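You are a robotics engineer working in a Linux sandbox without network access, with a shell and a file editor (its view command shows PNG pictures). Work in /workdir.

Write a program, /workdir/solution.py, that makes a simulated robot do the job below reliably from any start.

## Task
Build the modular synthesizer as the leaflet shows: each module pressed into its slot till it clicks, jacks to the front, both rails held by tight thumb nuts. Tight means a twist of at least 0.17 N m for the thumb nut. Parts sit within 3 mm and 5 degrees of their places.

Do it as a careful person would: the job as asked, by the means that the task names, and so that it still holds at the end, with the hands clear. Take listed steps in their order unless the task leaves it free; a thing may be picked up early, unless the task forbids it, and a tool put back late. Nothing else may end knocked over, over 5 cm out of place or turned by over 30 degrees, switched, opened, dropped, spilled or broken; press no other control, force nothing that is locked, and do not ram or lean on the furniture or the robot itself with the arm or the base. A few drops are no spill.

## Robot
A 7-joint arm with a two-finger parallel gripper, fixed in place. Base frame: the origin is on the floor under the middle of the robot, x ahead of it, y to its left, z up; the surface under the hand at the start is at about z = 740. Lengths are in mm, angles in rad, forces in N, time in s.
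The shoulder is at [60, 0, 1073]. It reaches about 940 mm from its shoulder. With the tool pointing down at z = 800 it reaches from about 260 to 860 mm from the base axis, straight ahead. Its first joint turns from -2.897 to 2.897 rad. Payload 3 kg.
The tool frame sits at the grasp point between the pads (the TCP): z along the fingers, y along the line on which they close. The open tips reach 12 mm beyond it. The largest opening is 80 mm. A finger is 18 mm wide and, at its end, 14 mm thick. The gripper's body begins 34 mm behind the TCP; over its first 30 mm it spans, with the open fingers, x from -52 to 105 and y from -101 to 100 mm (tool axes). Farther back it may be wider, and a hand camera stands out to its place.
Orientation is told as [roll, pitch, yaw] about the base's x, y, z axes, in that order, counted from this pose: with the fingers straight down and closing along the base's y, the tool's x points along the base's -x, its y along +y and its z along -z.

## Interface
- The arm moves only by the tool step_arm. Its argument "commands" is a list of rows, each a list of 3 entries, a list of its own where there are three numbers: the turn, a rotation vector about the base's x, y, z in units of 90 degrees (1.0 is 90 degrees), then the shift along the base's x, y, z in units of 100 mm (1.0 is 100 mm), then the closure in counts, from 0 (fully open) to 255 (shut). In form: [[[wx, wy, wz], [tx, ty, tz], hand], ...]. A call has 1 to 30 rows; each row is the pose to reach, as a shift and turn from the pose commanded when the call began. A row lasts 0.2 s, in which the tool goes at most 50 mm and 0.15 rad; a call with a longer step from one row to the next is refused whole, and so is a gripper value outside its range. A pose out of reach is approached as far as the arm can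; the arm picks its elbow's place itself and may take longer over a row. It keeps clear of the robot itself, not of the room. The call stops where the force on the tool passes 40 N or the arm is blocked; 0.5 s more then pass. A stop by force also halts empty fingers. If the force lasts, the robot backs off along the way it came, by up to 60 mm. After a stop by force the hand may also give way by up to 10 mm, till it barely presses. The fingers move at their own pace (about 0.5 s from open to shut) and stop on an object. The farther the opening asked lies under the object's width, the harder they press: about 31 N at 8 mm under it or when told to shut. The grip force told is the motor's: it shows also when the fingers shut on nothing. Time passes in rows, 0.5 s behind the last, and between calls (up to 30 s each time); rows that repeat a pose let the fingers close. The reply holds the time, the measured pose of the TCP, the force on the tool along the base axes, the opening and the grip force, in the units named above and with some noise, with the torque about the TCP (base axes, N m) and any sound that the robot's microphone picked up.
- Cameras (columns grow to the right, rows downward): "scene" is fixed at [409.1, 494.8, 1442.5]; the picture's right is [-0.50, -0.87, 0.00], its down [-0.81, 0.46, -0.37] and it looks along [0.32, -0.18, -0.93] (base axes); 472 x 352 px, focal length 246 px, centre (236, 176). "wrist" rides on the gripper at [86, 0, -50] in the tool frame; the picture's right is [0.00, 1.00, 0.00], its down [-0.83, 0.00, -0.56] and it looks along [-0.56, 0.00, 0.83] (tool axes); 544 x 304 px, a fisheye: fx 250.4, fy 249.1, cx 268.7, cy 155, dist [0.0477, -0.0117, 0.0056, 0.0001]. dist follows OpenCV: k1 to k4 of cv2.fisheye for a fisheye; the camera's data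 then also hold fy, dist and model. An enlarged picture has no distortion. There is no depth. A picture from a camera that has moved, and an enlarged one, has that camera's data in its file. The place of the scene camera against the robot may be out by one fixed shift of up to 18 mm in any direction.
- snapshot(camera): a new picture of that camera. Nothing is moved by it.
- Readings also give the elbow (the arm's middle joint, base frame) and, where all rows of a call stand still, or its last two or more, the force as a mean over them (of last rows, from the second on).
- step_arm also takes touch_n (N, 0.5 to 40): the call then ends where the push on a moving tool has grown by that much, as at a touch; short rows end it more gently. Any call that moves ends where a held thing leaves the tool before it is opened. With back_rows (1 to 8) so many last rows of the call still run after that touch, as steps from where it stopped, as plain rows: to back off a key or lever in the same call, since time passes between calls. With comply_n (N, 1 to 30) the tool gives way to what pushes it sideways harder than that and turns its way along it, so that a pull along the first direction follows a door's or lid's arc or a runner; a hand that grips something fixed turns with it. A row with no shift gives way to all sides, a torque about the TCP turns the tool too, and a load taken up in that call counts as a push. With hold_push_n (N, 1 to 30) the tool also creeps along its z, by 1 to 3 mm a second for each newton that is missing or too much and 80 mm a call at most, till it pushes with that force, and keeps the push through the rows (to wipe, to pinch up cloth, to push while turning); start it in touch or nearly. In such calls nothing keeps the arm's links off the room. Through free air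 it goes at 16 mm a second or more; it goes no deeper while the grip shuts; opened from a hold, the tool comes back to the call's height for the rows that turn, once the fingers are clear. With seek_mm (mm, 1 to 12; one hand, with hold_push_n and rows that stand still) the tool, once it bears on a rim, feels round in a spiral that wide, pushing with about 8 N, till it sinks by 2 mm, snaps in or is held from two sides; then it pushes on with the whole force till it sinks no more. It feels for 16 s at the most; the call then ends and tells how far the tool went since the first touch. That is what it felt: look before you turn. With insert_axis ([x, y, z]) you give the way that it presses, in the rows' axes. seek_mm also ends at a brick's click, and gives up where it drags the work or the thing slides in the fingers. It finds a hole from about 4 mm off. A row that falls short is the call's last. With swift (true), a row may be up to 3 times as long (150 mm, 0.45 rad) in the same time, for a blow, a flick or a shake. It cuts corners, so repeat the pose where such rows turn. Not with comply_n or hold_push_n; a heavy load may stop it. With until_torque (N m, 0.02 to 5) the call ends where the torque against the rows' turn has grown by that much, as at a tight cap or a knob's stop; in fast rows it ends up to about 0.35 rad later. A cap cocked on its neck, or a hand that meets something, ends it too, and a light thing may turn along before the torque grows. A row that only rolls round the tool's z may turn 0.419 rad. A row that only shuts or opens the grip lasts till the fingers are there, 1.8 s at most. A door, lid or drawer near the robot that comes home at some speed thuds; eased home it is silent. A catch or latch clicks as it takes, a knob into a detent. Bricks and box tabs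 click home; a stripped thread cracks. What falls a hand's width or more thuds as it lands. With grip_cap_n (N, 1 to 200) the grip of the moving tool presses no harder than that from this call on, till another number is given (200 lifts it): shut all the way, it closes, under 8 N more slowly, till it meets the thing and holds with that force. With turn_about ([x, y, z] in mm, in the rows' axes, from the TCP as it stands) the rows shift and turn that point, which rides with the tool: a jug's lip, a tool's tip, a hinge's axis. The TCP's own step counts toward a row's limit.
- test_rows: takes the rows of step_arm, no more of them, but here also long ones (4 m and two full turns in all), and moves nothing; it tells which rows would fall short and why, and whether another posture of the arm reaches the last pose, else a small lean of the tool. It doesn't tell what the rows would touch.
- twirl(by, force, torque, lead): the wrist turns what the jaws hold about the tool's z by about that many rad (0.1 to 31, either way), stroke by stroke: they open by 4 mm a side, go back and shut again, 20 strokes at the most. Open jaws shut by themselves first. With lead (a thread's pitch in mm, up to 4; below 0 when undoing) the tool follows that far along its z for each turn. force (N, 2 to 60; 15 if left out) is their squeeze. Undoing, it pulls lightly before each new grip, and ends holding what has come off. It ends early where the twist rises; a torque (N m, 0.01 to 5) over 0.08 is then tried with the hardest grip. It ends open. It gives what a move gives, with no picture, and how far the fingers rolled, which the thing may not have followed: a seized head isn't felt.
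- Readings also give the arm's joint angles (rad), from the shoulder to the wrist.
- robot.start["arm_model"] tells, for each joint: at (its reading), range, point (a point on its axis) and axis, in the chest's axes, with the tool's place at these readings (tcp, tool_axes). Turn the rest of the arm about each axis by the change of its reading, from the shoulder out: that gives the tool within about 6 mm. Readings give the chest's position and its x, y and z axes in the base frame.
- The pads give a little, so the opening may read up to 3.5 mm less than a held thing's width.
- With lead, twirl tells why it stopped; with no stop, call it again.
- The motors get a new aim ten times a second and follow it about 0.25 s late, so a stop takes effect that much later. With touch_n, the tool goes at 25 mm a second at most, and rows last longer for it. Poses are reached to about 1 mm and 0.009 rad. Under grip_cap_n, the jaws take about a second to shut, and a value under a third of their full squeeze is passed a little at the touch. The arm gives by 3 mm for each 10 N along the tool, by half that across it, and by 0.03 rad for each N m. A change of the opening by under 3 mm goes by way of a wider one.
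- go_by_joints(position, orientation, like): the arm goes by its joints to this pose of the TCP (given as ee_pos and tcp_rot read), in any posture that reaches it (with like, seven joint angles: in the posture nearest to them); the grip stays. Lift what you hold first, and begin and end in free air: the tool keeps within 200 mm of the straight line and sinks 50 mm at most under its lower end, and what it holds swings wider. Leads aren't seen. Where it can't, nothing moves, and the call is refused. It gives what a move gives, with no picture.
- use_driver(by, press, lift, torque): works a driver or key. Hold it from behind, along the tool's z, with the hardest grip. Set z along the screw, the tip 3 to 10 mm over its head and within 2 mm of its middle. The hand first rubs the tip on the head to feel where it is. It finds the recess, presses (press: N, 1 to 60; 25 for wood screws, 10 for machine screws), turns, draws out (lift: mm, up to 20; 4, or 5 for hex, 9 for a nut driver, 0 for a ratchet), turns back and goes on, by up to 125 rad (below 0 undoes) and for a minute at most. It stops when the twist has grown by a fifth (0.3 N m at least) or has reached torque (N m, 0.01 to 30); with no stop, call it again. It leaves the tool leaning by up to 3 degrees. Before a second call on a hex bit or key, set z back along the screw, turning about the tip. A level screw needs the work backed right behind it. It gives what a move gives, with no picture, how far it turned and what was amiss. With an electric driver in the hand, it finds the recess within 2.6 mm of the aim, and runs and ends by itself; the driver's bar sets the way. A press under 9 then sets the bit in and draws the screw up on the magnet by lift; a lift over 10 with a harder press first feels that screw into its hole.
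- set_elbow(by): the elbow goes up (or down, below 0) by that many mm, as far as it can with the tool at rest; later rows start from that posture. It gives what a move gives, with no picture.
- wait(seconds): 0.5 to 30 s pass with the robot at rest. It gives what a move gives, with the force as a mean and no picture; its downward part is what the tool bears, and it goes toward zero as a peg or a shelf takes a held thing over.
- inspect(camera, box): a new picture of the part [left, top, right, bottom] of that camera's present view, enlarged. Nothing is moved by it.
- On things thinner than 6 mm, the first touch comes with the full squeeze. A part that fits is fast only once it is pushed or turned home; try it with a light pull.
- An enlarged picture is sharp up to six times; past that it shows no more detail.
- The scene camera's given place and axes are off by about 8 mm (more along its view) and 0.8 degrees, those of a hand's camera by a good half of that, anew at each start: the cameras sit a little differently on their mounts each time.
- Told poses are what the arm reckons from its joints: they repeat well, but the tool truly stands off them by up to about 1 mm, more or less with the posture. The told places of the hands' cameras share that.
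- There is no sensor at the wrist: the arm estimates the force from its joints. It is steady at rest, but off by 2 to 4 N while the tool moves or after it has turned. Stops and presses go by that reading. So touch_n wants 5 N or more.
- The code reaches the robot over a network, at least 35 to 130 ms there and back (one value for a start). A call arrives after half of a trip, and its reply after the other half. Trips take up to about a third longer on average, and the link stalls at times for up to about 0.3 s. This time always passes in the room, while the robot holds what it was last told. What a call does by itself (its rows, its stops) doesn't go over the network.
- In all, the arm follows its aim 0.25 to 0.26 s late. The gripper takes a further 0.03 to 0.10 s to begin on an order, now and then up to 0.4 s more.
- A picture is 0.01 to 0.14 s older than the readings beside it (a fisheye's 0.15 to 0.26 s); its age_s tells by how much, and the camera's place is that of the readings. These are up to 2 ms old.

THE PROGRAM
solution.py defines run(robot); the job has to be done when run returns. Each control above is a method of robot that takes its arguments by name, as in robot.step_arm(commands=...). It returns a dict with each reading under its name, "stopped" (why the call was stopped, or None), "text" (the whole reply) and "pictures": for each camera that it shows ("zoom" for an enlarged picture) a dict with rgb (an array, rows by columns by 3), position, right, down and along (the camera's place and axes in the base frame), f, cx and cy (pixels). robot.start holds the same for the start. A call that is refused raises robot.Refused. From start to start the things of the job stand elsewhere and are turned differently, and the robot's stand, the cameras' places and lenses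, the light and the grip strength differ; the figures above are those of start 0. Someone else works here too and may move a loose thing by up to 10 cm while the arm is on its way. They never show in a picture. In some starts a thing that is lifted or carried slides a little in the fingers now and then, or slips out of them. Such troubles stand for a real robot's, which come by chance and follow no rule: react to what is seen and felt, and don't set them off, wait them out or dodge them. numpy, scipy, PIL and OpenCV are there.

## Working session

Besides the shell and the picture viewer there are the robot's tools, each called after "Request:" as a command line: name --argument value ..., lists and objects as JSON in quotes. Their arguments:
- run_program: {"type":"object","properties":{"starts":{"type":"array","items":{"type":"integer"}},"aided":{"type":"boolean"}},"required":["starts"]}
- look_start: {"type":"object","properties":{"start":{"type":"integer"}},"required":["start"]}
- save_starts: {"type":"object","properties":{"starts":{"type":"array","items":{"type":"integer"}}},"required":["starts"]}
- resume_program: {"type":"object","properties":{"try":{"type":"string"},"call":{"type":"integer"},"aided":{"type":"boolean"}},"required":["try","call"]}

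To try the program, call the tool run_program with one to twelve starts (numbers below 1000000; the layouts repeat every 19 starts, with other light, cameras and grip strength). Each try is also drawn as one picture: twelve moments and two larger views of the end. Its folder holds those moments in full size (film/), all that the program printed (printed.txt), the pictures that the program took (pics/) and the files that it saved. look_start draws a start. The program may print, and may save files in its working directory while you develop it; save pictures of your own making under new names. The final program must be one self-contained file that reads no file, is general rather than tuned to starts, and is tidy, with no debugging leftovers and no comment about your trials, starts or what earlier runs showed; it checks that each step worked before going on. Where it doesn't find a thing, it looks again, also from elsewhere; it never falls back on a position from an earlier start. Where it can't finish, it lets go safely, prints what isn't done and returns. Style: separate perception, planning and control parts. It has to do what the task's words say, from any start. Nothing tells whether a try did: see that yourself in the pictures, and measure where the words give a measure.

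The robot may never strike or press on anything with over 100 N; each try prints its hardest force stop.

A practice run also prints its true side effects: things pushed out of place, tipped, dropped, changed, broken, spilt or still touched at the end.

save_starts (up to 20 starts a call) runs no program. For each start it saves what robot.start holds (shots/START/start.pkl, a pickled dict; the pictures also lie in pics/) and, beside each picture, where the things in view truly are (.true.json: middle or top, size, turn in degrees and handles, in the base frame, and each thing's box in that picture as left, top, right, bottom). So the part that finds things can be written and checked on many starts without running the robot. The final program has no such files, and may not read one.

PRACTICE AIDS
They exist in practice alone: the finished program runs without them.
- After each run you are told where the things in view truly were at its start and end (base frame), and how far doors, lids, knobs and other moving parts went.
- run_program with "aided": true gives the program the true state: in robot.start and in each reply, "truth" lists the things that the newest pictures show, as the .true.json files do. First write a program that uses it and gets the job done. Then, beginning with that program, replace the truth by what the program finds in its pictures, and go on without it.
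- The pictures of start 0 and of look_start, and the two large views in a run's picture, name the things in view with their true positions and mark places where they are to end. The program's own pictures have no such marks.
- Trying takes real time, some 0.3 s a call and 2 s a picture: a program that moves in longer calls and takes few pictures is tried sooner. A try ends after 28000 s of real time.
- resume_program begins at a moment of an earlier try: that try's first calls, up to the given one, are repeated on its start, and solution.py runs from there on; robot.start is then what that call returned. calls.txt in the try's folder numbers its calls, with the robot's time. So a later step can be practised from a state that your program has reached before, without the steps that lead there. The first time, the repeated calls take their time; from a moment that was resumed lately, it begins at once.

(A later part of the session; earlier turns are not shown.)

```bash
cd /workdir && sed -n 195,421p src/60_task.py
```

```text
    def insert(self, seat, way_round):
        """Lowers the held thing into its seat, feeling round where it catches, and lets it go."""
        arm, bench = self.arm, self.bench
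        for _ in range(3):
            views = self.carry_over(bench.case.frame @ way_round, seat.depth + 9)
            bench.track_case(views, self.in_hand())
            goal = bench.case.frame @ way_round
            stations = [goal @ way for way in seat.way_in] or [shifted(goal, Z * (seat.depth + 5))]
            if not any(arm.feel(station @ self.hold, 9) for station in stations):
                arm.feel(shifted(goal @ self.hold, Z * seat.release), 7)
            home = max(seat.release, 0) + 2.5
            for _ in range(2):
                if self.height_over(goal) > home:
                    note("SEEK", self.height_over(goal))  #DEV
                    arm.seek()
            height = self.height_over(goal)
            if -3.2 < height <= home:
                if height < seat.release - 2:
                    arm.feel(shifted(arm.tool, Z * (seat.release - height)), 15)
                return self.let_go(5)
            arm.feel(shifted(arm.tool, Z * (seat.depth + 18 - height)), 20)
        raise Setback(f"the {seat.name} does not go into its place")

    def bring(self, seat):
        """Gets a loose thing into the seat, setting it down between whiles if it lies awkwardly."""
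        for _ in range(4):
            goal = self.bench.case.frame @ seat.frame
            thing = self.find(seat.name, goal[:3, 3])
            if lies_at(thing, goal):
                return thing
            grip, goal = self.plan(thing, [self.bench.case.frame @ seat.frame], seat)
            if grip:
                self.take(thing, grip)
                self.insert(seat, inverse(self.bench.case.frame) @ goal)
                return thing
            grip, goal = self.plan(thing, resting_places(thing, self.bench))
            if grip is None:
                self.bench.forget(thing)
                self.lost_at = thing.middle
                break
            self.take(thing, grip)
            self.set_down(goal)
        raise Setback(f"the hand cannot get at the {seat.name}")

    def put_back(self):
        """Sets the held thing down on a free place, or else where it was taken."""
        arm, thing = self.arm, self.held
        places = [place @ way for place in resting_places(thing, self.bench) for way in symmetries(thing.shape)]
        clear = (place for place in places if suits_arm(place @ self.hold)
                 and hand_room(place @ self.hold, arm.gap + 8, self.bench.things()) > -1
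                 and arm.can_reach(place @ self.hold))
        self.set_down(next(clear, thing.frame))

    def withdraw(self):
        """Sets down what is held and brings the empty hand up into free air."""
        arm = self.arm
        if self.held and arm.holding:
            with contextlib.suppress(Setback):
                self.put_back()
        if self.held:
            self.held, self.lost_at = None, arm.tool[:3, 3]
        with contextlib.suppress(Setback):
            if arm.holding:
                arm.feel(shifted(arm.aim, Z * (self.bench.floor - arm.aim[2, 3])), 7)
        with contextlib.suppress(Setback):
            if arm.opening == 0:
                arm.set_fingers(arm.gap + 6)
            out = arm.tool @ pose(-Z * 20)
            arm.follow([out, shifted(out, Z * max(0, self.bench.floor + 170 - out[2, 3]))], 20)


class Assembler(Handler):
    """Builds the synthesizer step by step, checking each step and mending what goes wrong."""

    TRIES_PER_STEP = 9

    def sits_right(self, thing, views):
        """Whether the pictures show the thing where it is taken to be."""
        seen = views and refit_in_seat(thing, views, self.bench.things(thing))
        return bool(seen) and seen.match > POOR_MATCH and lies_at(seen, thing.frame)

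    def count_as_fitted(self, thing, seat, views):
        """Checks that the pictures show the thing in its seat."""
        thing.frame = self.bench.case.frame @ seat.frame
        self.bench.forget(thing)
        if not self.sits_right(thing, views):
            self.lost_at = thing.middle
            raise Setback(f"the {thing.name} does not lie in its place")
        self.bench.fitted.append(thing)

    def press(self, name):
        """Presses on a module's knob with shut fingers; gives how far it then stands over its seat."""
        arm, case = self.arm, self.bench.case
        knob = case.frame @ seat_of_module(name).frame @ pose(Z * (KNOB_TOP + FINGERTIP), DOWN)
        self.go(shifted(knob, Z * 12))
        if arm.opening:
            arm.set_fingers(0)
        arm.feel(shifted(knob, -Z * 6), 6)
        arm.push(5)
        height = arm.tool[2, 3] - knob[2, 3]
        note("pressed", name, height)  #DEV
        arm.follow([shifted(knob, Z * 30)], 15)
        return height

    def press_again(self):
        """Presses all fitted modules home, as one was heard to pop out of its catch."""
        self.arm.sounds.clear()
        for thing in self.bench.fitted:
            if thing.name in MODULES:
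                self.press(thing.name)
        if "pop" in self.arm.sounds:
            raise Setback("a module has come loose again")

    def fit_module(self, name):
        seat = seat_of_module(name)
        self.arm.sounds -= CLICKS
        module = self.bring(seat)
        if self.press(name) > 3.5 or not self.arm.sounds & CLICKS:
            raise Setback(f"the {name} has not clicked home")
        module.frame = self.bench.case.frame @ seat.frame
        views = self.look_at(module.middle, 180, [(heading(module.frame), 0)])
        self.count_as_fitted(module, seat, views)
        self.bench.track_case(views)

    def fit_rail(self, end):
        seat = seat_of_rail(end)
        rail = self.bring(seat)
        rail.frame = self.bench.case.frame @ seat.frame
        self.count_as_fitted(rail, seat, self.inspect_case())

    def fit_nut(self, end, side):
        seat = seat_of_nut(end, side)
        stud = (self.bench.case.frame @ seat.frame)[:3, 3]
        nut = next((thing for thing in self.bench.fitted if length(thing.middle - stud) < NUT_WIDTH), None)
        if nut is None:
            nut = self.bring(seat)
            felt = nut.frame[:3, 3]
            self.count_as_fitted(nut, seat, [self.arm.look()])
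            nut.frame = pose(felt, nut.frame[:3, :3])
        self.tighten(nut)

    def thread_left(self, nut):
        """How far the nut, seen from above, has yet to go down its stud."""
        view, others = self.arm.look(), self.bench.things(nut)
        fits = [fit(NUT, shifted(nut.frame, -Z * down), [view], others, NEARBY) for down in (0, 2, 4, 6)]
        frame, match = max(fits, key=lambda result: result[1])
        note("nut", frame[:3, 3] - nut.frame[:3, 3] + Z * THREAD_TRAVEL, match, error(Thing("nut", NUT, frame)))  #DEV
        if match < POOR_MATCH:
            self.bench.forget(nut)
            self.lost_at = nut.middle
            raise Setback("the nut is not on its stud")
        return frame[2, 3] - nut.frame[2, 3] + THREAD_TRAVEL

    def tighten(self, nut):
        """Spins the nut down its stud in long strokes, then tries it with the torque."""
        arm, bench = self.arm, self.bench
        start, opening = nut.frame[:3, 3], NUT_WIDTH + 9
        lowest = start + Z * (FINGERTIP + 4 - THREAD_TRAVEL)
        low, high = turning_range(lowest, bench.things(nut))
        lead, above = THREAD_PITCH * (high - low) / (2 * np.pi), hand_pose(lowest + Z * 24, high)
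        self.go(above)
        left = self.thread_left(nut)
        for _ in range(3):
            arm.set_fingers(opening)
            height = np.clip(left - 2, 0, THREAD_TRAVEL - 2)
            arm.feel(hand_pose(lowest + Z * height, high), 9)
            if arm.tool[2, 3] > lowest[2] + height + 2.5:
                raise Setback("the fingers met something beside the nut")
            for number in range(int(np.ceil((np.clip(left + 1, 0, THREAD_TRAVEL) + 0.3) / lead))):
                arm.stroke(high - low, np.clip(height - number * lead, 0, lead))
            probe(arm, nut)  #DEV
            tight = arm.twist(TIGHT_TORQUE)
            arm.follow([shifted(arm.aim, Z * 24), above], 12)
            left = self.thread_left(nut)
            if tight and left < THREAD_TRAVEL / 2:
                nut.frame = shifted(nut.frame, -Z * THREAD_TRAVEL)
                return
        raise Setback("the nut does not get tight")

    def check_all(self):
        views = self.inspect_case()
        for thing in self.bench.fitted:
            if not self.sits_right(thing, views):
                raise Setback(f"the {thing.name} is not seen in its place")

    def steps(self):
        yield "finding the kit", self.survey
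        for name in LEAFLET_ORDER:
            yield f"{name} module", functools.partial(self.fit_module, name)
        ends, sides = {1: "back", -1: "front"}, {1: "left", -1: "right"}
        for end in ends:
            yield f"{ends[end]} rail", functools.partial(self.fit_rail, end)
        for side, end in itertools.product(sides, ends):
            yield f"{ends[end]} {sides[side]} nut", functools.partial(self.fit_nut, end, side)
        yield "final check", self.check_all

    def attempt(self, title, step):
        for number in range(self.TRIES_PER_STEP):
            note("=====", title)  #DEV
            try:
                if self.bench.case and number % 3 == 2:
                    self.inspect_case()
                step()
                return True
            except (Setback, self.arm.robot.Refused) as trouble:
                print(f"{title}: {trouble}")
                note("SETBACK", trouble)  #DEV
                if self.bench.case:
                    self.withdraw()
        return False

    def complete(self, title, step):
        """Does a step and presses home the modules that came loose in it; tells whether both worked."""
        return self.attempt(title, step) and ("pop" not in self.arm.sounds or self.attempt(title, self.press_again))


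def run(robot):
    robot = spy(robot)  #DEV
    assembler = Assembler(robot)
    steps = list(assembler.steps())
    steps = resume(assembler, steps)  #DEV
    while steps and assembler.complete(*steps[0]):
        steps.pop(0)
        checkpoint(assembler, steps)  #DEV
    if assembler.bench.case:
        assembler.withdraw()
    print("Not done: " + ", ".join(title for title, _ in steps) if steps else "The synthesizer is built.")
```

```bash
cd /workdir && cat src/30_vision.py src/32_search.py
```

```text
# ======================================================================== perception

def sample(image, pixels):
    """The image's values at sub-pixel places."""
    flat = pixels.reshape(-1, 2).astype(np.float32)
    padded = np.resize(flat, (len(flat) // 1024 + 1, 1024, 2))
    values = cv2.remap(image, padded, None, cv2.INTER_LINEAR, borderMode=cv2.BORDER_REPLICATE)
    return values.reshape(-1, image.shape[2])[:len(flat)].reshape(*pixels.shape[:-1], image.shape[2])


class View:
    """A picture of the wrist camera, with the pose and opening of the hand that took it."""

    DIRECTIONS = 12

    def __init__(self, picture, tool, gap, mount):
        self.rgb = np.ascontiguousarray(picture["rgb"], np.uint8)
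        self.size = np.array(self.rgb.shape[1::-1])
        self.focal = np.array([picture["f"], picture.get("fy", picture["f"])], float)
        self.centre = np.array([picture["cx"], picture["cy"]]) - 0.5
        self.fisheye = picture.get("dist")
        axes = np.c_[picture["right"], picture["down"], picture["along"]]
        self.told = pose(picture["position"], turn(turn_vector(axes)))
        self.tool, self.gap = tool, gap
        self.set_mount(mount)
        shade = np.log(cv2.GaussianBlur(self.rgb.astype(np.float32), (0, 0), 0.7) + 20)
        self.slopes = [cv2.Scharr(shade, -1, *order) / 32 for order in ((1, 0), (0, 1))]
        self._nearness = None

    def set_mount(self, mount):
        self.frame = self.told @ mount
        self.eye = self.frame[:3, 3]

    def project(self, points):
        local = (points - self.eye) @ self.frame[:3, :3]
        flat = local[..., :2] / np.maximum(local[..., 2:], 1.0)
        if self.fisheye is not None:
            radius = np.maximum(length(flat), 1e-9)
            angle = np.arctan(radius)
            flat = flat * (angle * np.polyval([*self.fisheye[::-1], 1], angle ** 2) / radius)[..., None]
        return flat * self.focal + self.centre

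    def local_rays(self, pixels):
        flat = (np.reshape(pixels, (-1, 2)) - self.centre) / self.focal
        if self.fisheye is not None and len(flat):
            flat = cv2.fisheye.undistortPoints(flat[None], np.eye(3), np.array(self.fisheye, float))[0]
        return unit(np.c_[flat, np.ones(len(flat))]).reshape(*np.shape(pixels)[:-1], 3)

    def at_height(self, pixels, z):
        """Where the pixels' rays meet the level z."""
        rays = self.local_rays(pixels) @ self.frame[:3, :3].T
        return self.eye + rays * ((z - self.eye[2]) / np.minimum(rays[..., 2], -0.02))[..., None]

    def contains(self, pixels, border=3):
        return ((pixels > border) & (pixels < self.size - 1 - border)).all(-1)

    def sees(self, points, others=()):
        """Whether the points are in the picture, with no finger or other thing before them."""
        seen = self.contains(self.project(points))
        screens = [(finger_solids(self.gap), self.tool, 0.7)] + [(o.shape.solids, o.frame, -0.7) for o in others]
        for solids, frame, grow in screens:
            back = inverse(frame)
            seen[seen] = ~solids.hide(carry(back, points[seen]), carry(back, self.eye), grow)
        return seen

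    def edges_across(self, pixels, normals, reach):
        """Offsets and qualities of the picture's edges along each normal."""
        steps = np.arange(-reach - 1, reach + 2.0)
        places = pixels[:, None] + steps[:, None] * normals[:, None]
        slope_x, slope_y = (sample(slope, places) for slope in self.slopes)
        nx, ny = normals[:, :1, None], normals[:, 1:, None]
        across, along = length(slope_x * nx + slope_y * ny), length(slope_y * nx - slope_x * ny)
        before, middle, after = across[:, :-2], across[:, 1:-1], across[:, 2:]
        peak = (middle > before) & (middle >= after)
        offsets = steps[1:-1] + peak * 0.5 * (after - before) / np.maximum(2 * middle - before - after, 1e-6)
        contrast = np.maximum(middle - 1.5 * along[:, 1:-1] - 0.008, 0)
        return offsets, peak * contrast / (contrast + 0.04)

    def nearness(self):
        """For each edge direction, a half-size map of how near such an edge is."""
        if self._nearness is None:
            slope_x, slope_y = self.slopes
            thin = cv2.Canny(*((slope * 2000).astype(np.int16) for slope in self.slopes), 25, 60, L2gradient=True) > 0
            angle = 0.5 * np.arctan2(2 * (slope_x * slope_y).sum(2), (slope_x ** 2 - slope_y ** 2).sum(2))
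            layers = []
            for index in range(self.DIRECTIONS):
                alike = thin & (abs(wrap(angle + np.pi / 2 - index * np.pi / self.DIRECTIONS, np.pi)) < 0.27)
                far = cv2.distanceTransform((~alike).astype(np.uint8), cv2.DIST_L2, 3)[::2, ::2]
                near = np.exp(-0.5 * (np.minimum(far, 50) / (self.focal[0] / 110)) ** 2).astype(np.float32)
                layers.append(near - 0.7 * cv2.GaussianBlur(near, (0, 0), 10))
            self._nearness = np.array(layers)
        return self._nearness

    def edge_support(self, points, tangents):
        """How well picture edges back each edge sample; 0 outside the picture."""
        pixels = self.project(points)
        way = self.project(points + tangents) - pixels
        layer = np.rint(np.arctan2(way[..., 1], way[..., 0]) * self.DIRECTIONS / np.pi).astype(int) % self.DIRECTIONS
        cell = np.rint(np.clip(pixels, 0, self.size - 2) / 2).astype(int)
        inside = self.contains(pixels)
        return self.nearness()[layer, cell[..., 1], cell[..., 0]] * inside, inside

    def segments(self, shortest):
        """Straight edges of the picture, as pairs of pixels."""
        shade = np.log(self.rgb + np.float32(20)) * 97 - 290
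        found = [np.zeros((0, 2, 2))]
        for channel in (0, 2):
            lines = cv2.createLineSegmentDetector().detect(shade[..., channel].clip(0, 255).astype(np.uint8))[0]
            if lines is not None:
                found.append(lines.reshape(-1, 2, 2))
        found = np.vstack(found)
        return found[length(found[:, 1] - found[:, 0]) > shortest * self.focal[0]]


ANY_WAY = (20, 20, 20, 0.3, 0.3, 0.3)
UPRIGHT = (20, 20, 20, 1e-5, 1e-5, 0.3)
LEVEL = (20, 20, 1.0, 1e-5, 1e-5, 0.3)
NEARBY = (1, 1, 1, 1e-5, 1e-5, 0.01)
GOOD_MATCH, POOR_MATCH = 0.42, 0.3


def edge_evidence(shape, frame, view, others, reach):
    """For each visible edge sample: its pixel shift per change of pose, and the picture edges near it."""
    samples = shape.outline(carry(inverse(frame), view.eye))
    points, tangents = carry(frame, samples[:, :3]), samples[:, 3:] @ frame[:3, :3].T
    seen = view.contains(view.project(points)) if others is None else view.sees(points, others)
    seen &= length(np.cross(unit(points - view.eye), tangents)) > 0.25
    points, pixels = points[seen], view.project(points[seen])
    normals = unit(view.project(points + 0.1 * tangents[seen]) - pixels)[:, ::-1] * [1, -1]
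    gain = np.stack([((view.project(points + 0.1 * axis) - pixels) * normals).sum(1) * 10 for axis in (X, Y, Z)], 1)
    return (np.c_[gain, np.cross(points - frame[:3, 3], gain)], *view.edges_across(pixels, normals, reach))


def fit(shape, frame, views, others=(), freedom=ANY_WAY, spreads=(4, 2, 1), least_seen=0.45):
    """Pulls a pose onto the pictures' edges; gives it with the share of its outline that is matched.

    freedom tells how far the pose may plausibly move along and about the base axes."""
    start, stiffness = frame, np.diag(1 / np.square(freedom))
    for spread in spreads:
        evidence = [edge_evidence(shape, frame, view, others, round(2.5 * spread + 1)) for view in views]
        gain, offsets, quality = (np.vstack(column) for column in zip(*evidence))
        if len(gain) < 12:
            return frame, 0.0
        drift = np.r_[frame[:3, 3] - start[:3, 3], turn_vector(frame[:3, :3] @ start[:3, :3].T)]
        change = np.zeros(6)
        for width in spread * np.geomspace(1, 0.55, 8):
            weight = quality ** 2 * np.exp(-0.5 * ((offsets - (gain @ change)[:, None]) / width) ** 2)
            weight /= (weight.sum(1, keepdims=True) + 0.15) * (4 + width ** 2)
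            change = np.linalg.solve(gain.T * weight.sum(1) @ gain + stiffness,
                                     gain.T @ (weight * offsets).sum(1) - stiffness @ drift)
        frame = pose(frame[:3, 3] + change[:3], turn(change[3:]) @ frame[:3, :3])
    slack = 0.8 + 0.2 * length(gain[:, :3])[:, None]
    matched = (quality * np.exp(-0.5 * ((offsets - (gain @ change)[:, None]) / slack) ** 2)).max(1)
    return frame, matched.sum() / max(len(matched), least_seen * len(shape.edges))


def matched_rays(views):
    """Features seen in two views each: the views' numbers and the two rays in the camera's frame."""
    detector = cv2.SIFT_create(1500, contrastThreshold=0.02, enable_precise_upscale=True)
    features = {}
    for number, view in enumerate(views):
        keys, marks = detector.detectAndCompute(view.rgb, None)
        if len(keys) > 2:
            features[number] = view.local_rays([key.pt for key in keys]), np.sqrt(marks / marks.sum(1, keepdims=True))
    numbers, rays = [], []
    for first, second in itertools.combinations(features, 2):
        for best, next_best in cv2.BFMatcher().knnMatch(features[first][1], features[second][1], 2):
            if best.distance < 0.75 * next_best.distance:
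                numbers.append((first, second))
                rays.append((features[first][0][best.queryIdx], features[second][0][best.trainIdx]))
    return np.array(numbers, int).reshape(-1, 2), np.reshape(rays, (-1, 2, 3))


def pads_in_camera(views):
    """Where the point between the open pads lies in the camera's frame."""
    pads, shifts = pads_shape(np.mean([view.gap for view in views])), grid(*[np.arange(-12, 12.1, 1)] * 3)
    points, tangents = pads.edges[::2, :3] + shifts[:, None], pads.edges[::2, 3:]
    backing, inside = sum(np.mean(view.edge_support(carry(view.tool, points), tangents @ view.tool[:3, :3].T), 2)
                          for view in views)
    support = backing / (inside + 0.5) - 0.01 * length(shifts)
    trials = [[fit(pads, view.tool @ pose(shift), [view], None, (2, 2, 2, 1e-4, 1e-4, 1e-4), (2, 1)) for view in views]
              for shift in shifts[np.argsort(-support)[:25]]]
    best = max(trials, key=lambda fits: sum(match for _, match in fits))
    note("pads", np.mean([m for _, m in best]), np.unique(np.round([np.mean([m for _, m in t]) for t in trials], 1)))  #DEV
    return np.median([carry(inverse(view.frame), frame[:3, 3]) for view, (frame, _) in zip(views, best)], 0)


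def calibrate(views):
    """Finds how the camera sits on its mount; gives that and the scene points that showed it."""
    numbers, rays = matched_rays(views)
    tools = np.array([view.tool for view in views])
    in_tool = np.array([inverse(view.tool) @ view.told for view in views])
    tcp = np.mean([inverse(camera)[:3, 3] for camera in in_tool], 0)
    doubts = np.repeat([(5, 0.01)] + [(0.5, 0.001)] * len(views), 3, axis=1)

    def errors(guess):
        """The mount's error, then that of the arm's told pose in each view."""
        return np.array([pose(row[:3], turn(row[3:])) for row in guess.reshape(-1, 6) * doubts])

    def cross(guess):
        mount, *slips = errors(guess)
        cameras = (tools @ slips @ in_tool @ mount)[numbers]
        eyes, ways = cameras[..., :3, 3], (cameras[..., :3, :3] @ rays[..., None])[..., 0]
        normal, points = np.cross(ways[:, 0], ways[:, 1]), meeting_point(eyes, ways)
        depths = ((points[:, None] - eyes) * ways).sum(2)
        miss = ((eyes[:, 1] - eyes[:, 0]) * unit(normal)).sum(1) / length(depths) * 400
        return miss, points, (depths.min(1) > 120) & (depths.max(1) < 700) & (length(normal) > 0.12)

    def solve(guess, scale, pads=None):
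        def residuals(trial):
            pinned = [] if pads is None else 10 * (carry(errors(trial)[0], pads) - tcp)
            miss = cross(trial)[0] / scale
            return np.r_[np.sign(miss) * scale * np.sqrt(np.log1p(miss ** 2)), trial, pinned]
        guess = least_squares(residuals, guess, max_nfev=12).x
        for view in views:
            view.set_mount(errors(guess)[0])
        return guess

    guess = np.zeros(doubts.size)
    miss, _, sound = cross(guess)
    numbers, rays = numbers[sound & (abs(miss) < 14)], rays[sound & (abs(miss) < 14)]
    if len(numbers) < 40:
        return None, None
    guess = solve(guess, 2)
    for scale in (1, 0.6):
        guess = solve(guess, scale, pads_in_camera(views))
    miss, points, _ = cross(guess)
    return errors(guess)[0], points[abs(miss) < 1.5]


def find_leaflet(points, case):
    """The leaflet's page as a slab, from the scene points that stand up behind the case."""
    local = carry(inverse(case.frame), points)
    local = local[(local[:, 0] > 100) & (local[:, 0] < 400) & (local[:, 2] > 15)]
    terms, best = np.c_[np.ones(len(local)), local[:, 1:]], np.zeros(len(local), bool)
    picks = np.random.default_rng(0).integers(0, len(local), (200, 3)) if len(local) else []
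    for three in picks:
        on_page = abs(terms @ np.linalg.lstsq(terms[three], local[three, 0])[0] - local[:, 0]) < 4
        best = max(best, on_page, key=np.sum)
    if best.sum() < 25:
        return None
    foot, skew, lean = np.linalg.lstsq(terms[best], local[best, 0])[0]
    middle = np.mean(np.percentile(local[best, 1], (1, 99)))
    behind, across = unit(np.array([1, -skew, -lean])), unit(np.array([skew, 1, 0]))
    page = pose((foot + skew * middle, middle, 0), np.c_[behind, across, np.cross(behind, across)])
    return Thing("leaflet", LEAFLET, case.frame @ page)


def level_lines(views, z):
    """The pictures' straight edges, taken to lie at the height z."""
    return np.vstack([view.at_height(view.segments(0.06), z) for view in views])


def spatial_lines(views, floor):
    """The pictures' straight edges, each placed in space where the other pictures back it best."""
    heights = grid(*[floor + np.arange(-12, 140, 4)] * 2)
    shares = np.linspace(0.05, 0.95, 8)[:, None]
    found = [np.zeros((0, 2, 3))]
    for view in views:
        for segment in view.segments(0.09):
            ends = view.at_height(segment[None], heights)
            way = (ends[:, 1] - ends[:, 0])[:, None]
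            points = ends[:, :1] + shares * way
            support = sum(other.edge_support(points, unit(way))[0].mean(1).clip(0) ** 2
                          for other in views if other is not view)
            if support.max() > 0.5:
                found.append(ends[[(support + 0.05 * (heights[:, 0] == heights[:, 1])).argmax()]])
    return np.vstack(found)


def poses_along(shape, lines, rolls):
    """All poses that lay one of the shape's long edges on one of the lines."""
    half = shape.long_edges[0][0]
    spans = length(lines[:, 1] - lines[:, 0])
    lines = lines[(spans > 0.35 * half) & (spans < 2 * half + 15)]
    _, distinct = np.unique(np.rint(np.sort(lines, 1).reshape(-1, 6) / 6), axis=0, return_index=True)
    frames = [np.zeros((0, 4, 4))]
    for start, end in lines[distinct]:
        along = unit(end - start)
        across = unit(np.cross(Z, along))
        rotations = np.c_[along, across, np.cross(along, across)] @ turn(np.outer(rolls, X))
        slack = max(half - length(end - start) / 2, 0)
        slides = np.linspace(-slack, slack, int(slack / 2) + 1)
        anchors = np.array([(x, y, z) for _, y, z in shape.long_edges for x in slides])
        batch = np.tile(np.eye(4), (len(rotations), len(anchors), 1, 1))
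        batch[..., :3, :3] = rotations[:, None]
        batch[..., :3, 3] = (start + end) / 2 - anchors @ rotations.transpose(0, 2, 1)
        frames.append(batch.reshape(-1, 4, 4))
    return np.vstack(frames)


def likeliest(shape, frames, views, count):
    """The distinct poses whose sketch the pictures back best."""
    def support(frames, sketch):
        axes = frames[:, :3, :3].transpose(0, 2, 1).astype(np.float32)
        points, tangents = sketch[:, :3] @ axes + frames[:, None, :3, 3], sketch[:, 3:] @ axes
        backing, inside = np.sum([np.mean(view.edge_support(points, tangents), 2) for view in views], 0)
        return backing / (inside + 0.5)

    if not len(frames):
        return []
    for sketch, kept in ((shape.sketch[::3], 20000), (shape.sketch, 4000)):
        scores = np.concatenate([support(batch, sketch) for batch in np.array_split(frames, len(frames) // 5000 + 1)])
        frames = frames[np.argsort(-scores)[:kept]]
    chosen = []
    while len(frames) and len(chosen) < count:
        chosen.append(frames[0])
        alike = (length(frames[:, :3, 3] - frames[0, :3, 3]) < 9) & (frames[:, :3, 2] @ frames[0, :3, 2] > 0.9)
        frames = frames[~alike]
    return chosen


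def distinct(things, apart):
    """The best matched of the things, with none nearer to another than apart."""
    kept = []
    for thing in sorted(things, key=lambda t: -t.match):
        if all(length(thing.middle - other.middle) > apart for other in kept):
            kept.append(thing)
    return kept


def colour_at(points, views, others=()):
    """The logarithm of the middle colour that the views show at the points."""
    colours = np.vstack([sample(view.rgb, view.project(points))[view.sees(points, others)] for view in views])
    return np.log(np.median(colours, 0) + 8.0) if len(colours) else np.full(3, np.nan)


def find_case(view):
    """The empty case in a first, uncalibrated picture, its front toward the robot."""
    found = []
    for error in (-10, 0, 10):
        lines = level_lines([view], TABLE_HEIGHT + BOARD_THICKNESS + CHEEK_TOP + error)
        lines = lines[length(lines[:, 0] - view.eye) < 700]
        for frame in likeliest(CASE, poses_along(CASE, lines, [0]), [view], 4):
            frame = frame @ HALF_TURN if frame[:2, 0] @ frame[:2, 3] < 0 else frame
            found.append(Thing("case", CASE, *fit(CASE, frame, [view], (), (20, 20, 10, 1e-5, 1e-5, 0.3))))
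    whole = [case for case in found if view.sees(carry(case.frame, CASE.sketch[:, :3])).mean() > 0.6]
    return max(whole, key=lambda case: case.match, default=None)


PANEL_HUES = {"oscillator": (1.0, -0.06), "filter": (0.17, -0.99), "envelope": (-0.6, 0.8), "delay": (-0.83, -0.55)}


def module_name(frame, views, others):
    """Which module it is, by the colours of its panel and knob; None if they fit no module."""
    others = [*others, Thing("module", ANY_MODULE, frame)]
    on_panel = grid((-62, -56, -28, -22, 22, 27, 45, 62), (-15, -8, 0, 8, 15), (PANEL_TOP, PANEL_TOP - 2.2))
    on_knob = grid((-7, -4, -1), (-5, 0, 5), [KNOB_TOP]) if tilt(frame) < 0.7 else ring(0, 0, 10, KNOB_TOP - 4, 24)[:, :3]
    panel, knob = (colour_at(carry(frame, spots), views, others) for spots in (on_panel, on_knob))
    hue, knob_lighter = panel[::2] - panel[1], knob.mean() - panel.mean()
    if tilt(frame) > 0.7:
        body = colour_at(carry(frame, grid((-45, 0, 45), (-16.3, 0, 16.3), (0, 4))), views, others)
        hue -= np.nan_to_num(body[::2] - body[1])
        knob_lighter = np.nan_to_num(knob_lighter, nan=np.sign(body.mean() - panel.mean() - 0.5))
    if knob_lighter > 0.3 and length(hue) < 0.4:
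        return "noise"
    if length(hue) > 0.18:
        return max(PANEL_HUES, key=lambda name: hue @ PANEL_HUES[name])
    return "output" if knob_lighter < -0.3 else None


def is_brass(colours):
    red, green, blue = np.moveaxis(colours, -1, 0)
    return ((red + green) / 2 - blue > 0.3) & (red - green > -0.3) & (red - green < 0.45) & (green - blue > red - green)


def shows_green_flank(frames, views):
    """For each pose of a module, whether the pictures show the green circuit board on one of its flanks."""
    spots = (frames[:, :3] @ grid((-30, 0, 30), (16.3, -16.3), [21], [1]).T).transpose(0, 2, 1).astype(np.float32)
    votes = np.zeros(spots.shape[:2])
    for view in views:
        red, green, blue = np.log(cv2.blur(view.rgb, (5, 5)) + 8.0).T
        pixels = view.project(spots)
        cells = np.clip(pixels, 0, view.size - 1).astype(int)
        votes += ((green - red > 0.15) & (green > blue))[cells[..., 0], cells[..., 1]] & view.contains(pixels)
    return votes.reshape(-1, 3, 2).sum(1).max(1) > len(views)


def level_if_near(thing, views, others, heights):
    """The thing fitted again as lying flat, if it nearly does so at one of the heights."""
    frame = thing.frame
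    most_tilt, allowance = (0.5, 0.2) if thing.shape is RAIL else (0.1, 0.05)
    if tilt(frame) > most_tilt or min(abs(frame[2, 3] - z) for z in heights) > 4:
        return thing
    z = min(heights, key=lambda z: abs(frame[2, 3] - z))
    flat = pose([*frame[:2, 3], z], turn(Z * heading(frame)))
    flat = Thing(thing.name, thing.shape, *fit(thing.shape, flat, views, others, LEVEL, (2, 1)))
    return flat if flat.match > thing.match - allowance else thing


def clear_of(frames, shape, others):
    """The poses whose core is not inside another thing."""
    cores = frames[:, :3] @ [*shape.core, 1]
    free = np.ones(len(frames), bool)
    for other in others:
        local = carry(inverse(other.frame), cores)
        near = ((local > other.shape.solids.low - 2) & (local < other.shape.solids.high + 2)).all(1)
        free[near] &= other.shape.solids.distance(local[near]) > 2
    return frames[free]


def find_modules(views, floor, others, fallen=False):
    """Modules that stand on the board; with fallen, those in any attitude."""
    lines = spatial_lines(views, floor) if fallen else level_lines(views, floor + PANEL_TOP)
    frames = poses_along(ANY_MODULE, lines, np.radians(np.arange(-60, 61, 10)) if fallen else [0])
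    starts = likeliest(ANY_MODULE, clear_of(np.vstack([frames, frames @ HALF_TURN]), ANY_MODULE, others), views, 24)
    if fallen:
        frames = poses_along(TUMBLED_MODULE, lines, np.radians(np.arange(60, 301, 10)))
        starts += likeliest(TUMBLED_MODULE, clear_of(frames[shows_green_flank(frames, views)], ANY_MODULE, others), views, 16)
    found = []
    for frame in starts:
        fits = [fit(ANY_MODULE, way, views, others, ANY_WAY if fallen else LEVEL) for way in (frame, frame @ HALF_TURN)]
        frame, match = max(fits, key=lambda result: result[1])
        name = module_name(frame, views, others) if match > GOOD_MATCH - 0.05 else None
        if name:
            found += [Thing(name, MODULES[name], *fit(MODULES[name], way, views, others, ANY_WAY, (2, 1)))
                      for way in (frame, frame @ HALF_TURN)]
    return [level_if_near(module, views, others, [floor]) for module in distinct(found, 28) if module.match > GOOD_MATCH]


def find_rails(views, floor, others, fallen=False):
    """Rails that lie on their rests; with fallen, those in any attitude."""
    lines = spatial_lines(views, floor) if fallen else level_lines(views, floor + RAIL_REST + RAIL_THICKNESS)
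    frames = poses_along(RAIL, lines, np.radians(np.arange(-90, 91, 22.5)) if fallen else [0])
    found = []
    for frame in likeliest(RAIL, clear_of(frames, RAIL, others), views, 30):
        found.append(Thing("rail", RAIL, *fit(RAIL, frame, views, others, ANY_WAY if fallen else LEVEL)))
    if fallen:
        found += [Thing("rail", RAIL, *fit(RAIL, rail.frame @ pose(rotation=turn(X * roll)), views, others))
                  for rail in distinct(found, 10)[:6] for roll in np.radians((45, 90, 135))]
    rails = []
    for rail in distinct(found, 10):
        if rail.frame[2, 2] < 0:
            rail.frame = rail.frame @ pose(rotation=turn(X * np.pi))
        alone = all(length(carry(inverse(other.frame), rail.middle) / (280, 12, 12)) > 1 for other in rails)
        ends_match = fit(RAIL_ENDS, rail.frame, views, others, NEARBY, (1,))[1]
        if alone and rail.match > GOOD_MATCH + 0.05 and ends_match > POOR_MATCH - 0.1:
            rails.append(rail)
    return [level_if_near(rail, views, others, [floor + RAIL_REST + RAIL_THICKNESS / 2]) for rail in rails]


def find_nuts(views, floor, others, fallen=False):
    """Nuts that lie flat on the board; with fallen, those at any height and in any attitude."""
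    heights = floor + (np.arange(-4, 90, 3) if fallen else np.array([NUT_HEIGHT - 1]))
    masks = [is_brass(np.log(cv2.blur(view.rgb, (5, 5)) + 8.0)).astype(np.float32) for view in views]
    masks = [cv2.blur(mask, (15, 15))[..., None] for mask in masks]
    spots = np.vstack([view.at_height(np.argwhere(mask[::3, ::3, 0] > 0.45)[:, None, ::-1] * 3.0, heights).reshape(-1, 3)
                       for view, mask in zip(views, masks)])
    votes = np.array([(sample(mask, view.project(spots))[:, 0] > 0.35) & view.contains(view.project(spots))
                      & (length(spots - view.eye) < 450) for view, mask in zip(views, masks)])
    spots = spots[votes.sum(0) > fallen]
    spots = spots[np.unique(np.rint(spots / 2.5) @ (1e8, 1e4, 1), return_index=True)[1]]
    leans = [np.zeros(3)] + [turn(Z * way) @ X * lean for lean in ((0.5, 1.0, np.pi / 2) if fallen else ())
                             for way in np.arange(0, 6.2, np.pi / 6)]
    found = []
    for rotation in turn(leans):
        frames = np.tile(pose(rotation=rotation), (len(spots), 1, 1))
        frames[:, :3, 3] = spots - rotation[:, 2] * (NUT_HEIGHT - 1)
        for frame in likeliest(NUT, clear_of(frames, NUT, others), views, 12 if rotation[2, 2] == 1 else 3):
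            nut = Thing("nut", NUT, *fit(NUT, frame, views, others, ANY_WAY if fallen else LEVEL))
            if nut.match > GOOD_MATCH + 0.1:
                found.append(nut)
    return [level_if_near(nut, views, others, [floor, floor - BOARD_THICKNESS]) for nut in distinct(found, 18)]
```

```bash
cd /workdir && ls dev runs | head -150 | tr '\n' ' '; echo; cat dev/build.py dev/drop.py dev/env.py dev/ed.py dev/lg.sh; cat dev/t_fallen.py; nproc; free -g
```

```text
dev: base.py build.py cal0.py colours.pkl common.py conv.py dims.py drop.py ed.py env.py final_a.py hooks.py lg.sh mont.py pk.py refine.py refined.pkl t1.py t2.py t3.py t4.py t5.py t6.py t7.py t8.py t_fallen.py tri.py x1.py  runs: 002_start1 003_start4 004_start4 005_start4 006_start14 007_start14 008_start14 009_start14 010_start14 011_start14 012_start14 013_start14 014_start21 014_start24 014_start27 014_start31 014_start34 014_start37 015_start40 015_start44 015_start50 015_start56 016_start24 016_start27 017_start27 018_start40 019_start24 020_start24 021_start27 022_start27 022_start40 022_start60 022_start62 023_start60 024_start100 024_start101 024_start102 024_start103 024_start104 024_start97 024_start98 024_start99 025_start105 025_start106 025_start107 025_start108 025_start109 025_start110 025_start97 025_start98 026_start110 027_start111 027_start112 027_start113 027_start114 027_start115 027_start116 028_start111 029_start100 029_start101 029_start102 029_start97 029_start98 029_start99 
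# build.py [final] [stop=N] [probe=1] [state=runs/x/vNNN.pkl] [extra=file]
import sys,glob,pickle
o=dict(a.split('=') for a in sys.argv[1:] if '=' in a)
s=''.join(open(f).read() for f in sorted(glob.glob('/workdir/src/*.py')))
if 'final' in sys.argv: s=''.join(l for l in s.splitlines(True) if '#DEV' not in l)
else:
    st=pickle.load(open(o['state'],'rb'))['state'] if 'state' in o else None
    s+=open('/workdir/dev/hooks.py').read()+f"STOP_AT={o.get('stop',0)}\nPROBE={o.get('probe',0)}\nSTATE={st!r}\n"
    if st: s+=f"_S['calls']={int(o['state'].split('/v')[-1][:-4])}\n"; s=s.replace('robot.start["pictures"]["wrist"]','robot.snapshot(camera="wrist")["pictures"]["wrist"]').replace('self.robot, self.reading = robot, robot.start','self.robot, self.reading = robot, robot.wait(seconds=0.5)')
    if 'extra' in o: s+=open(o['extra']).read()
compile(s,'solution.py','exec'); open('/workdir/solution.py','w').write(s); print(len(s.splitlines()),'lines')

# drops parts on purpose, to practise the recovery
DROP=dict(module=0.6,rail=0.7,nut=0.9); QUICK=True
_rng=np.random.default_rng(); _go=Handler.go; _dropped=[]
def _go_drop(self,goal,load=None):
    arm=self.arm
    if load is not None and length(goal[:2,3]-arm.aim[:2,3])>60 and _dropped.count(_S['left'])<1:
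        _dropped.append(_S['left'])
        if _rng.random()<DROP.get(self.held.name,DROP['module']):
            wp=route(arm.aim,goal,arm.gap,self.bench.things(),load)
            legs=[(a,b) for a,b in zip([arm.aim]+wp,wp) if not np.allclose(a,b)]
            tools=[t for a,b in legs for t in between(a,b,25)+[b]]
            k=min(int(_rng.integers(5,12)),len(tools)-1); tools=(tools+tools[-1:]*2)[:k+2]
            rows=arm.rows_to(tools)
            for r in rows[k:]: r[2]=round(255*(1-(arm.gap+10)/80))
            arm.step(rows,tools[-1]); arm.set_fingers(0)
            arm.look(wide=True); key={'nut':'thumb','rail':'clamp'}.get(self.held.name,self.held.name)
            x=min([t for t in _S['truth'] if t['name'].startswith(key) and not any(length(o.middle-t['centre'])<6 for o in self.bench.loose+self.bench.fitted)],key=lambda t:length(t['centre']-arm.tool[:3,3]),default=None)
            msg=f"DROP {self.held.name} call {_S['calls']} row {k} -> "+('?' if x is None else f"{carry(inverse(self.bench.case.frame),x['centre']).round()} yaw {x['yaw']} tilt {x['tilt']}")
            print(msg); note(msg)
            raise Setback("dropped")
    return _go(self,goal,load)
Handler.go=_go_drop
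if QUICK: Assembler.tighten=lambda self,nut:None
import glob
for f in sorted(glob.glob('/workdir/src/*.py'))+['/workdir/dev/common.py']: exec(compile(open(f).read(),f,'exec'))
REF=pickle.load(open('/workdir/dev/refined.pkl','rb'))[1]
def sub(p,*pairs):
    p='/workdir/src/'+p; s=open(p).read()
    for a,b in zip(pairs[::2],pairs[1::2]):
        assert s.count(a)==1,(s.count(a),a)
        s=s.replace(a,b)
    open(p,'w').write(s)
#!/bin/bash
# lg.sh run pattern nlines [all]
f=/workdir/runs/$1/log.txt
if [ -n "$4" ]; then cat $f; else grep -v '^[0-9]* t[0-9]*    \.' $f; fi | grep -v ' turned 0' | awk "/$2/{f=1} f" | sed 's/the force on the tool changed by as much as was asked.*/TOUCH/; s/  */ /g; s/the commanded pose.*//' | cut -c1-${W:-170} | head -$3
exec(open('/workdir/dev/env.py').read())
ims=[]
for R,key,ns in (('029_start97','osc',None),('029_start98','noise',(70,73,76,79)),('029_start99','osc',(42,45,48,51)),('029_start101','noise',(111,114,117,120)),('029_start102','osc',(42,45,48,51))):
    allv=sorted(int(os.path.basename(x)[1:-4]) for x in glob.glob(f'runs/{R}/v*.pkl'))
    if ns is None:
        n=[c for c in calls(R,'found osc.*True') if c>50][0]; ns=allv[allv.index(n)-3:allv.index(n)+1]
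    vs=[lv(R,n) for n in ns]; b=vs[0].bench; print(R,ns,[(t['name'][:5],t['centre'],t['tilt']) for t in vs[-1].truth if 'module' in t['name'] and t.get('tilt',0)>3])
    t=time.time(); b.take_stock(vs,[find_modules],True); print('time',time.time()-t)
    ims+=[draw(v,[(t.shape,t.frame) for t in b.loose if t.name in MODULES and tilt(t.frame)>.05],.55) for v in (vs[0],vs[2])]
montage(ims[::2]+ims[1::2],5)
2
               total        used        free      shared  buff/cache   available
Mem:               3           0           3           0           0           3
Swap:              0           0           0
```

```bash
cd /workdir && grep -l "slipped" runs/*/printed.txt | while read f; do echo "$f: $(grep -h 'slipped' $f | grep -v SETBACK | head -4 | tr '\n' ';')"; done | cut -c1-260
```

```text
runs/022_start60/printed.txt: filter module: the part has slipped out of the fingers;front right nut: the part has slipped out of the fingers;
runs/022_start62/printed.txt: filter module: the part has slipped out of the fingers;
runs/024_start98/printed.txt: front rail: the part has slipped out of the fingers;
runs/025_start105/printed.txt: back rail: the part has slipped out of the fingers;
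runs/025_start110/printed.txt: envelope module: the part has slipped out of the fingers;
runs/025_start98/printed.txt: filter module: the part has slipped out of the fingers;
runs/029_start98/printed.txt: noise module: the part has slipped out of the fingers;
```

```bash
cd /workdir && cp -r src /workdir/dev/src_before_planner && cat dev/hooks.py dev/common.py | cut -c1-240
```

```text
# ---- development hooks
import pickle,os,time
np.set_printoptions(suppress=True,precision=2,linewidth=200)
_S=dict(calls=0,truth=[],t=0)
def diff(a,b): return np.r_[a[:3,3]-b[:3,3],np.degrees(turn_vector(a[:3,:3]@b[:3,:3].T))]
def note(*a):
    with open('log.txt','a') as f: print(_S['calls'],'t%.0f'%_S['t'],*[round(float(x),2) if isinstance(x,(float,np.floating)) else x for x in a],file=f)
def logged(r):
    _S['t']=r['time_s']
    extra=[l for l in r['text'].split('\n') if l.split(':')[0] not in('time_s','ee_pos','tcp_rot','contact_force','ft_torque','finger_gap','grasp_force','joint angles','elbow','chest position','chest axes','pictures','mean force',"joints al
    note('   .',r['ee_pos'],r['tcp_rot'],'F',r.get('mean force',r['contact_force']),'Tz',r['ft_torque'][2],'g',r['finger_gap'],r['grasp_force'],*extra)
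def _true(t):
    key={'nut':'thumb','rail':'clamp'}.get(t.name,t.name)
    return min([x for x in _S['truth'] if x['name'].startswith(key)],key=lambda x:length(t.middle-x['centre']),default=None)
def error(t):
    x=_true(t)
    return '' if x is None else f"| err {t.middle-x['centre']} yaw {x['yaw']} tilt {x['tilt']}"
def keep(picture,arm):
    p=dict(picture); p.pop('rgb')
    pickle.dump(dict(pic=p,tool=arm.tool,gap=arm.gap,mount=arm.mount,truth=_S['truth'],state=_state(_S['A'])),open('v%03d.pkl'%_S['calls'],'wb'))
def probe(arm,nut):
    if _S['truth'] and os.path.exists('/workdir/dev/PROBE') or _S['truth'] and PROBE:
        arm.robot.snapshot(camera='wrist'); note('probe',error(nut))
class spy:
    def __init__(s,r): s.r=r; s.start=r.start; s.Refused=r.Refused
    def __getattr__(s,n):
        def f(**k):
            _S['calls']+=1; r=getattr(s.r,n)(**k)
            if r.get('pictures'): _S['truth']=r.get('truth',[])
            if n=='test_rows' and 'short' in r['text']: note('   unreachable',r['text'][:150])
            return r
        return f
def _state(A):
    b=A.bench; L=lambda ts:[(t.name,t.frame.round(5).tolist(),float(t.match)) for t in ts if t]
    return dict(mount=A.arm.mount.round(6).tolist(),case=L([b.case]),leaflet=L([b.leaflet]),loose=L(b.loose),fitted=L(b.fitted),left=_S.get('left'),last=None if A.lost_at is None else list(map(float,A.lost_at)))
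def bench_from(st):
    b=Bench(); SH=dict(MODULES,rail=RAIL,nut=NUT,case=CASE,leaflet=LEAFLET); L=lambda k:[Thing(n,SH[n],np.array(f),m) for n,f,m in st[k]]
    b.case=(L('case')+[None])[0]; b.case_home=b.case and b.case.frame; b.leaflet=(L('leaflet')+[None])[0]; b.loose=L('loose'); b.fitted=L('fitted'); return b
def checkpoint(A,steps):
    _S['left']=len(steps)
    if STOP_AT and len(steps)<=STOP_AT: steps.clear()
def resume(A,steps):
    _S['A']=A; _S['left']=len(steps)
    if STATE:
        A.bench=bench_from(STATE); A.arm.mount=np.array(STATE['mount']); A.lost_at=STATE['last'] and np.array(STATE['last']); _S['left']=STATE['left']
        return steps[len(steps)-STATE['left']:]
    return steps
import pickle,glob,sys,time,os
np.set_printoptions(suppress=True,precision=2,linewidth=170)
def toolof(r): return pose(r['ee_pos'],Rotation.from_euler('xyz',r['tcp_rot']).as_matrix()@np.diag([-1.,1,-1]))
def loadview(f,mount=np.eye(4)):
    r=pickle.load(open(f,'rb')); P=r['pictures']; p=P.get('zoom') or P['wrist']; q=r.get('pose',r)
    v=View(p,toolof(q),min(q['finger_gap'],80),mount); v.truth=r.get('truth',[]); v.name=f.split('start')[-1][:-4]; v.pic=p; return v
def draw(view,items,sc=2,others=()):
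    im=cv2.resize((255*(view.rgb[...,::-1]/255.)**.7).astype(np.uint8),None,fx=sc,fy=sc,interpolation=cv2.INTER_CUBIC)
    for it in items:
        shape,frame=it[:2]
        P=carry(frame,shape.outline(carry(inverse(frame),view.eye))[:,:3])
        if len(it)<3: P=P[view.sees(P,others)]
        for u in (view.project(P)+.5)*sc-.5:
            if abs(u).max()<5000: cv2.circle(im,tuple(np.rint(u*8).astype(int)),6,(0,255,0),-1,cv2.LINE_8,3)
    im=im[::-1,::-1].copy(); cv2.putText(im,getattr(view,'name',''),(2,12),0,.45,(0,255,255)); return im
def montage(ims,cols,out='/tmp/a.png'):
    H=max(i.shape[0] for i in ims);W=max(i.shape[1] for i in ims)
    M=np.zeros(((len(ims)+cols-1)//cols*H,cols*W,3),np.uint8)
    for k,i in enumerate(ims): M[k//cols*H:k//cols*H+i.shape[0],k%cols*W:k%cols*W+i.shape[1]]=i
    cv2.imwrite(out,M)
def trueframe(t):
    c=np.array(t['centre'],float); n=t['name']
    if 'rail' in n: return pose(c,turn(Z*np.radians(t['yaw'])))
    return pose([c[0],c[1],t['foot_top_z'][0]],turn(Z*np.radians(t['yaw']+90)))
def diff(a,b): return np.r_[a[:3,3]-b[:3,3],np.degrees(turn_vector(a[:3,:3]@b[:3,:3].T))]
_h=open('/workdir/dev/hooks.py').read(); exec(_h[_h.index('def bench_from'):_h.index('def checkpoint')])
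def note(*a):
    if VERBOSE: print(*[round(float(x),2) if isinstance(x,(float,np.floating)) else x for x in a])
VERBOSE=True
def error(t): return ''
def lv(run,n):
    d=pickle.load(open(f'/workdir/runs/{run}/v{n:03d}.pkl','rb')); p=dict(d['pic'])
    vs=sorted(int(os.path.basename(x)[1:-4]) for x in glob.glob(f'/workdir/runs/{run}/v*.pkl')); ps=sorted(glob.glob(f'/workdir/runs/{run}/pics/*.png'),key=lambda x:int(os.path.basename(x).split('_')[0])); f=ps[len(ps)-len(vs)+vs.index(n)];
    v=View(p,d['tool'],d['gap'],d['mount']); v.truth=d['truth']; v.name=f'{run[4:]}:{n}'; v.state=d['state']; v.bench=bench_from(d['state']); return v
def calls(run,pat):
    import re
    return [int(l.split()[0]) for l in open(f'/workdir/runs/{run}/log.txt') if re.search(pat,l)]
def lf(run,n,camera,gap=80,mount=np.eye(4)):
    import json
    f=glob.glob(f'/workdir/runs/{run}/pics/{n:03d}_[zw]*.json')[0]; p=json.load(open(f)); p['rgb']=cv2.imread(f[:-4]+'png')[...,::-1]
    v=View(p,np.eye(4),gap,mount); v.tool=v.told@inverse(camera); v.name=f'{run[4:]}:{n}'; return v
```

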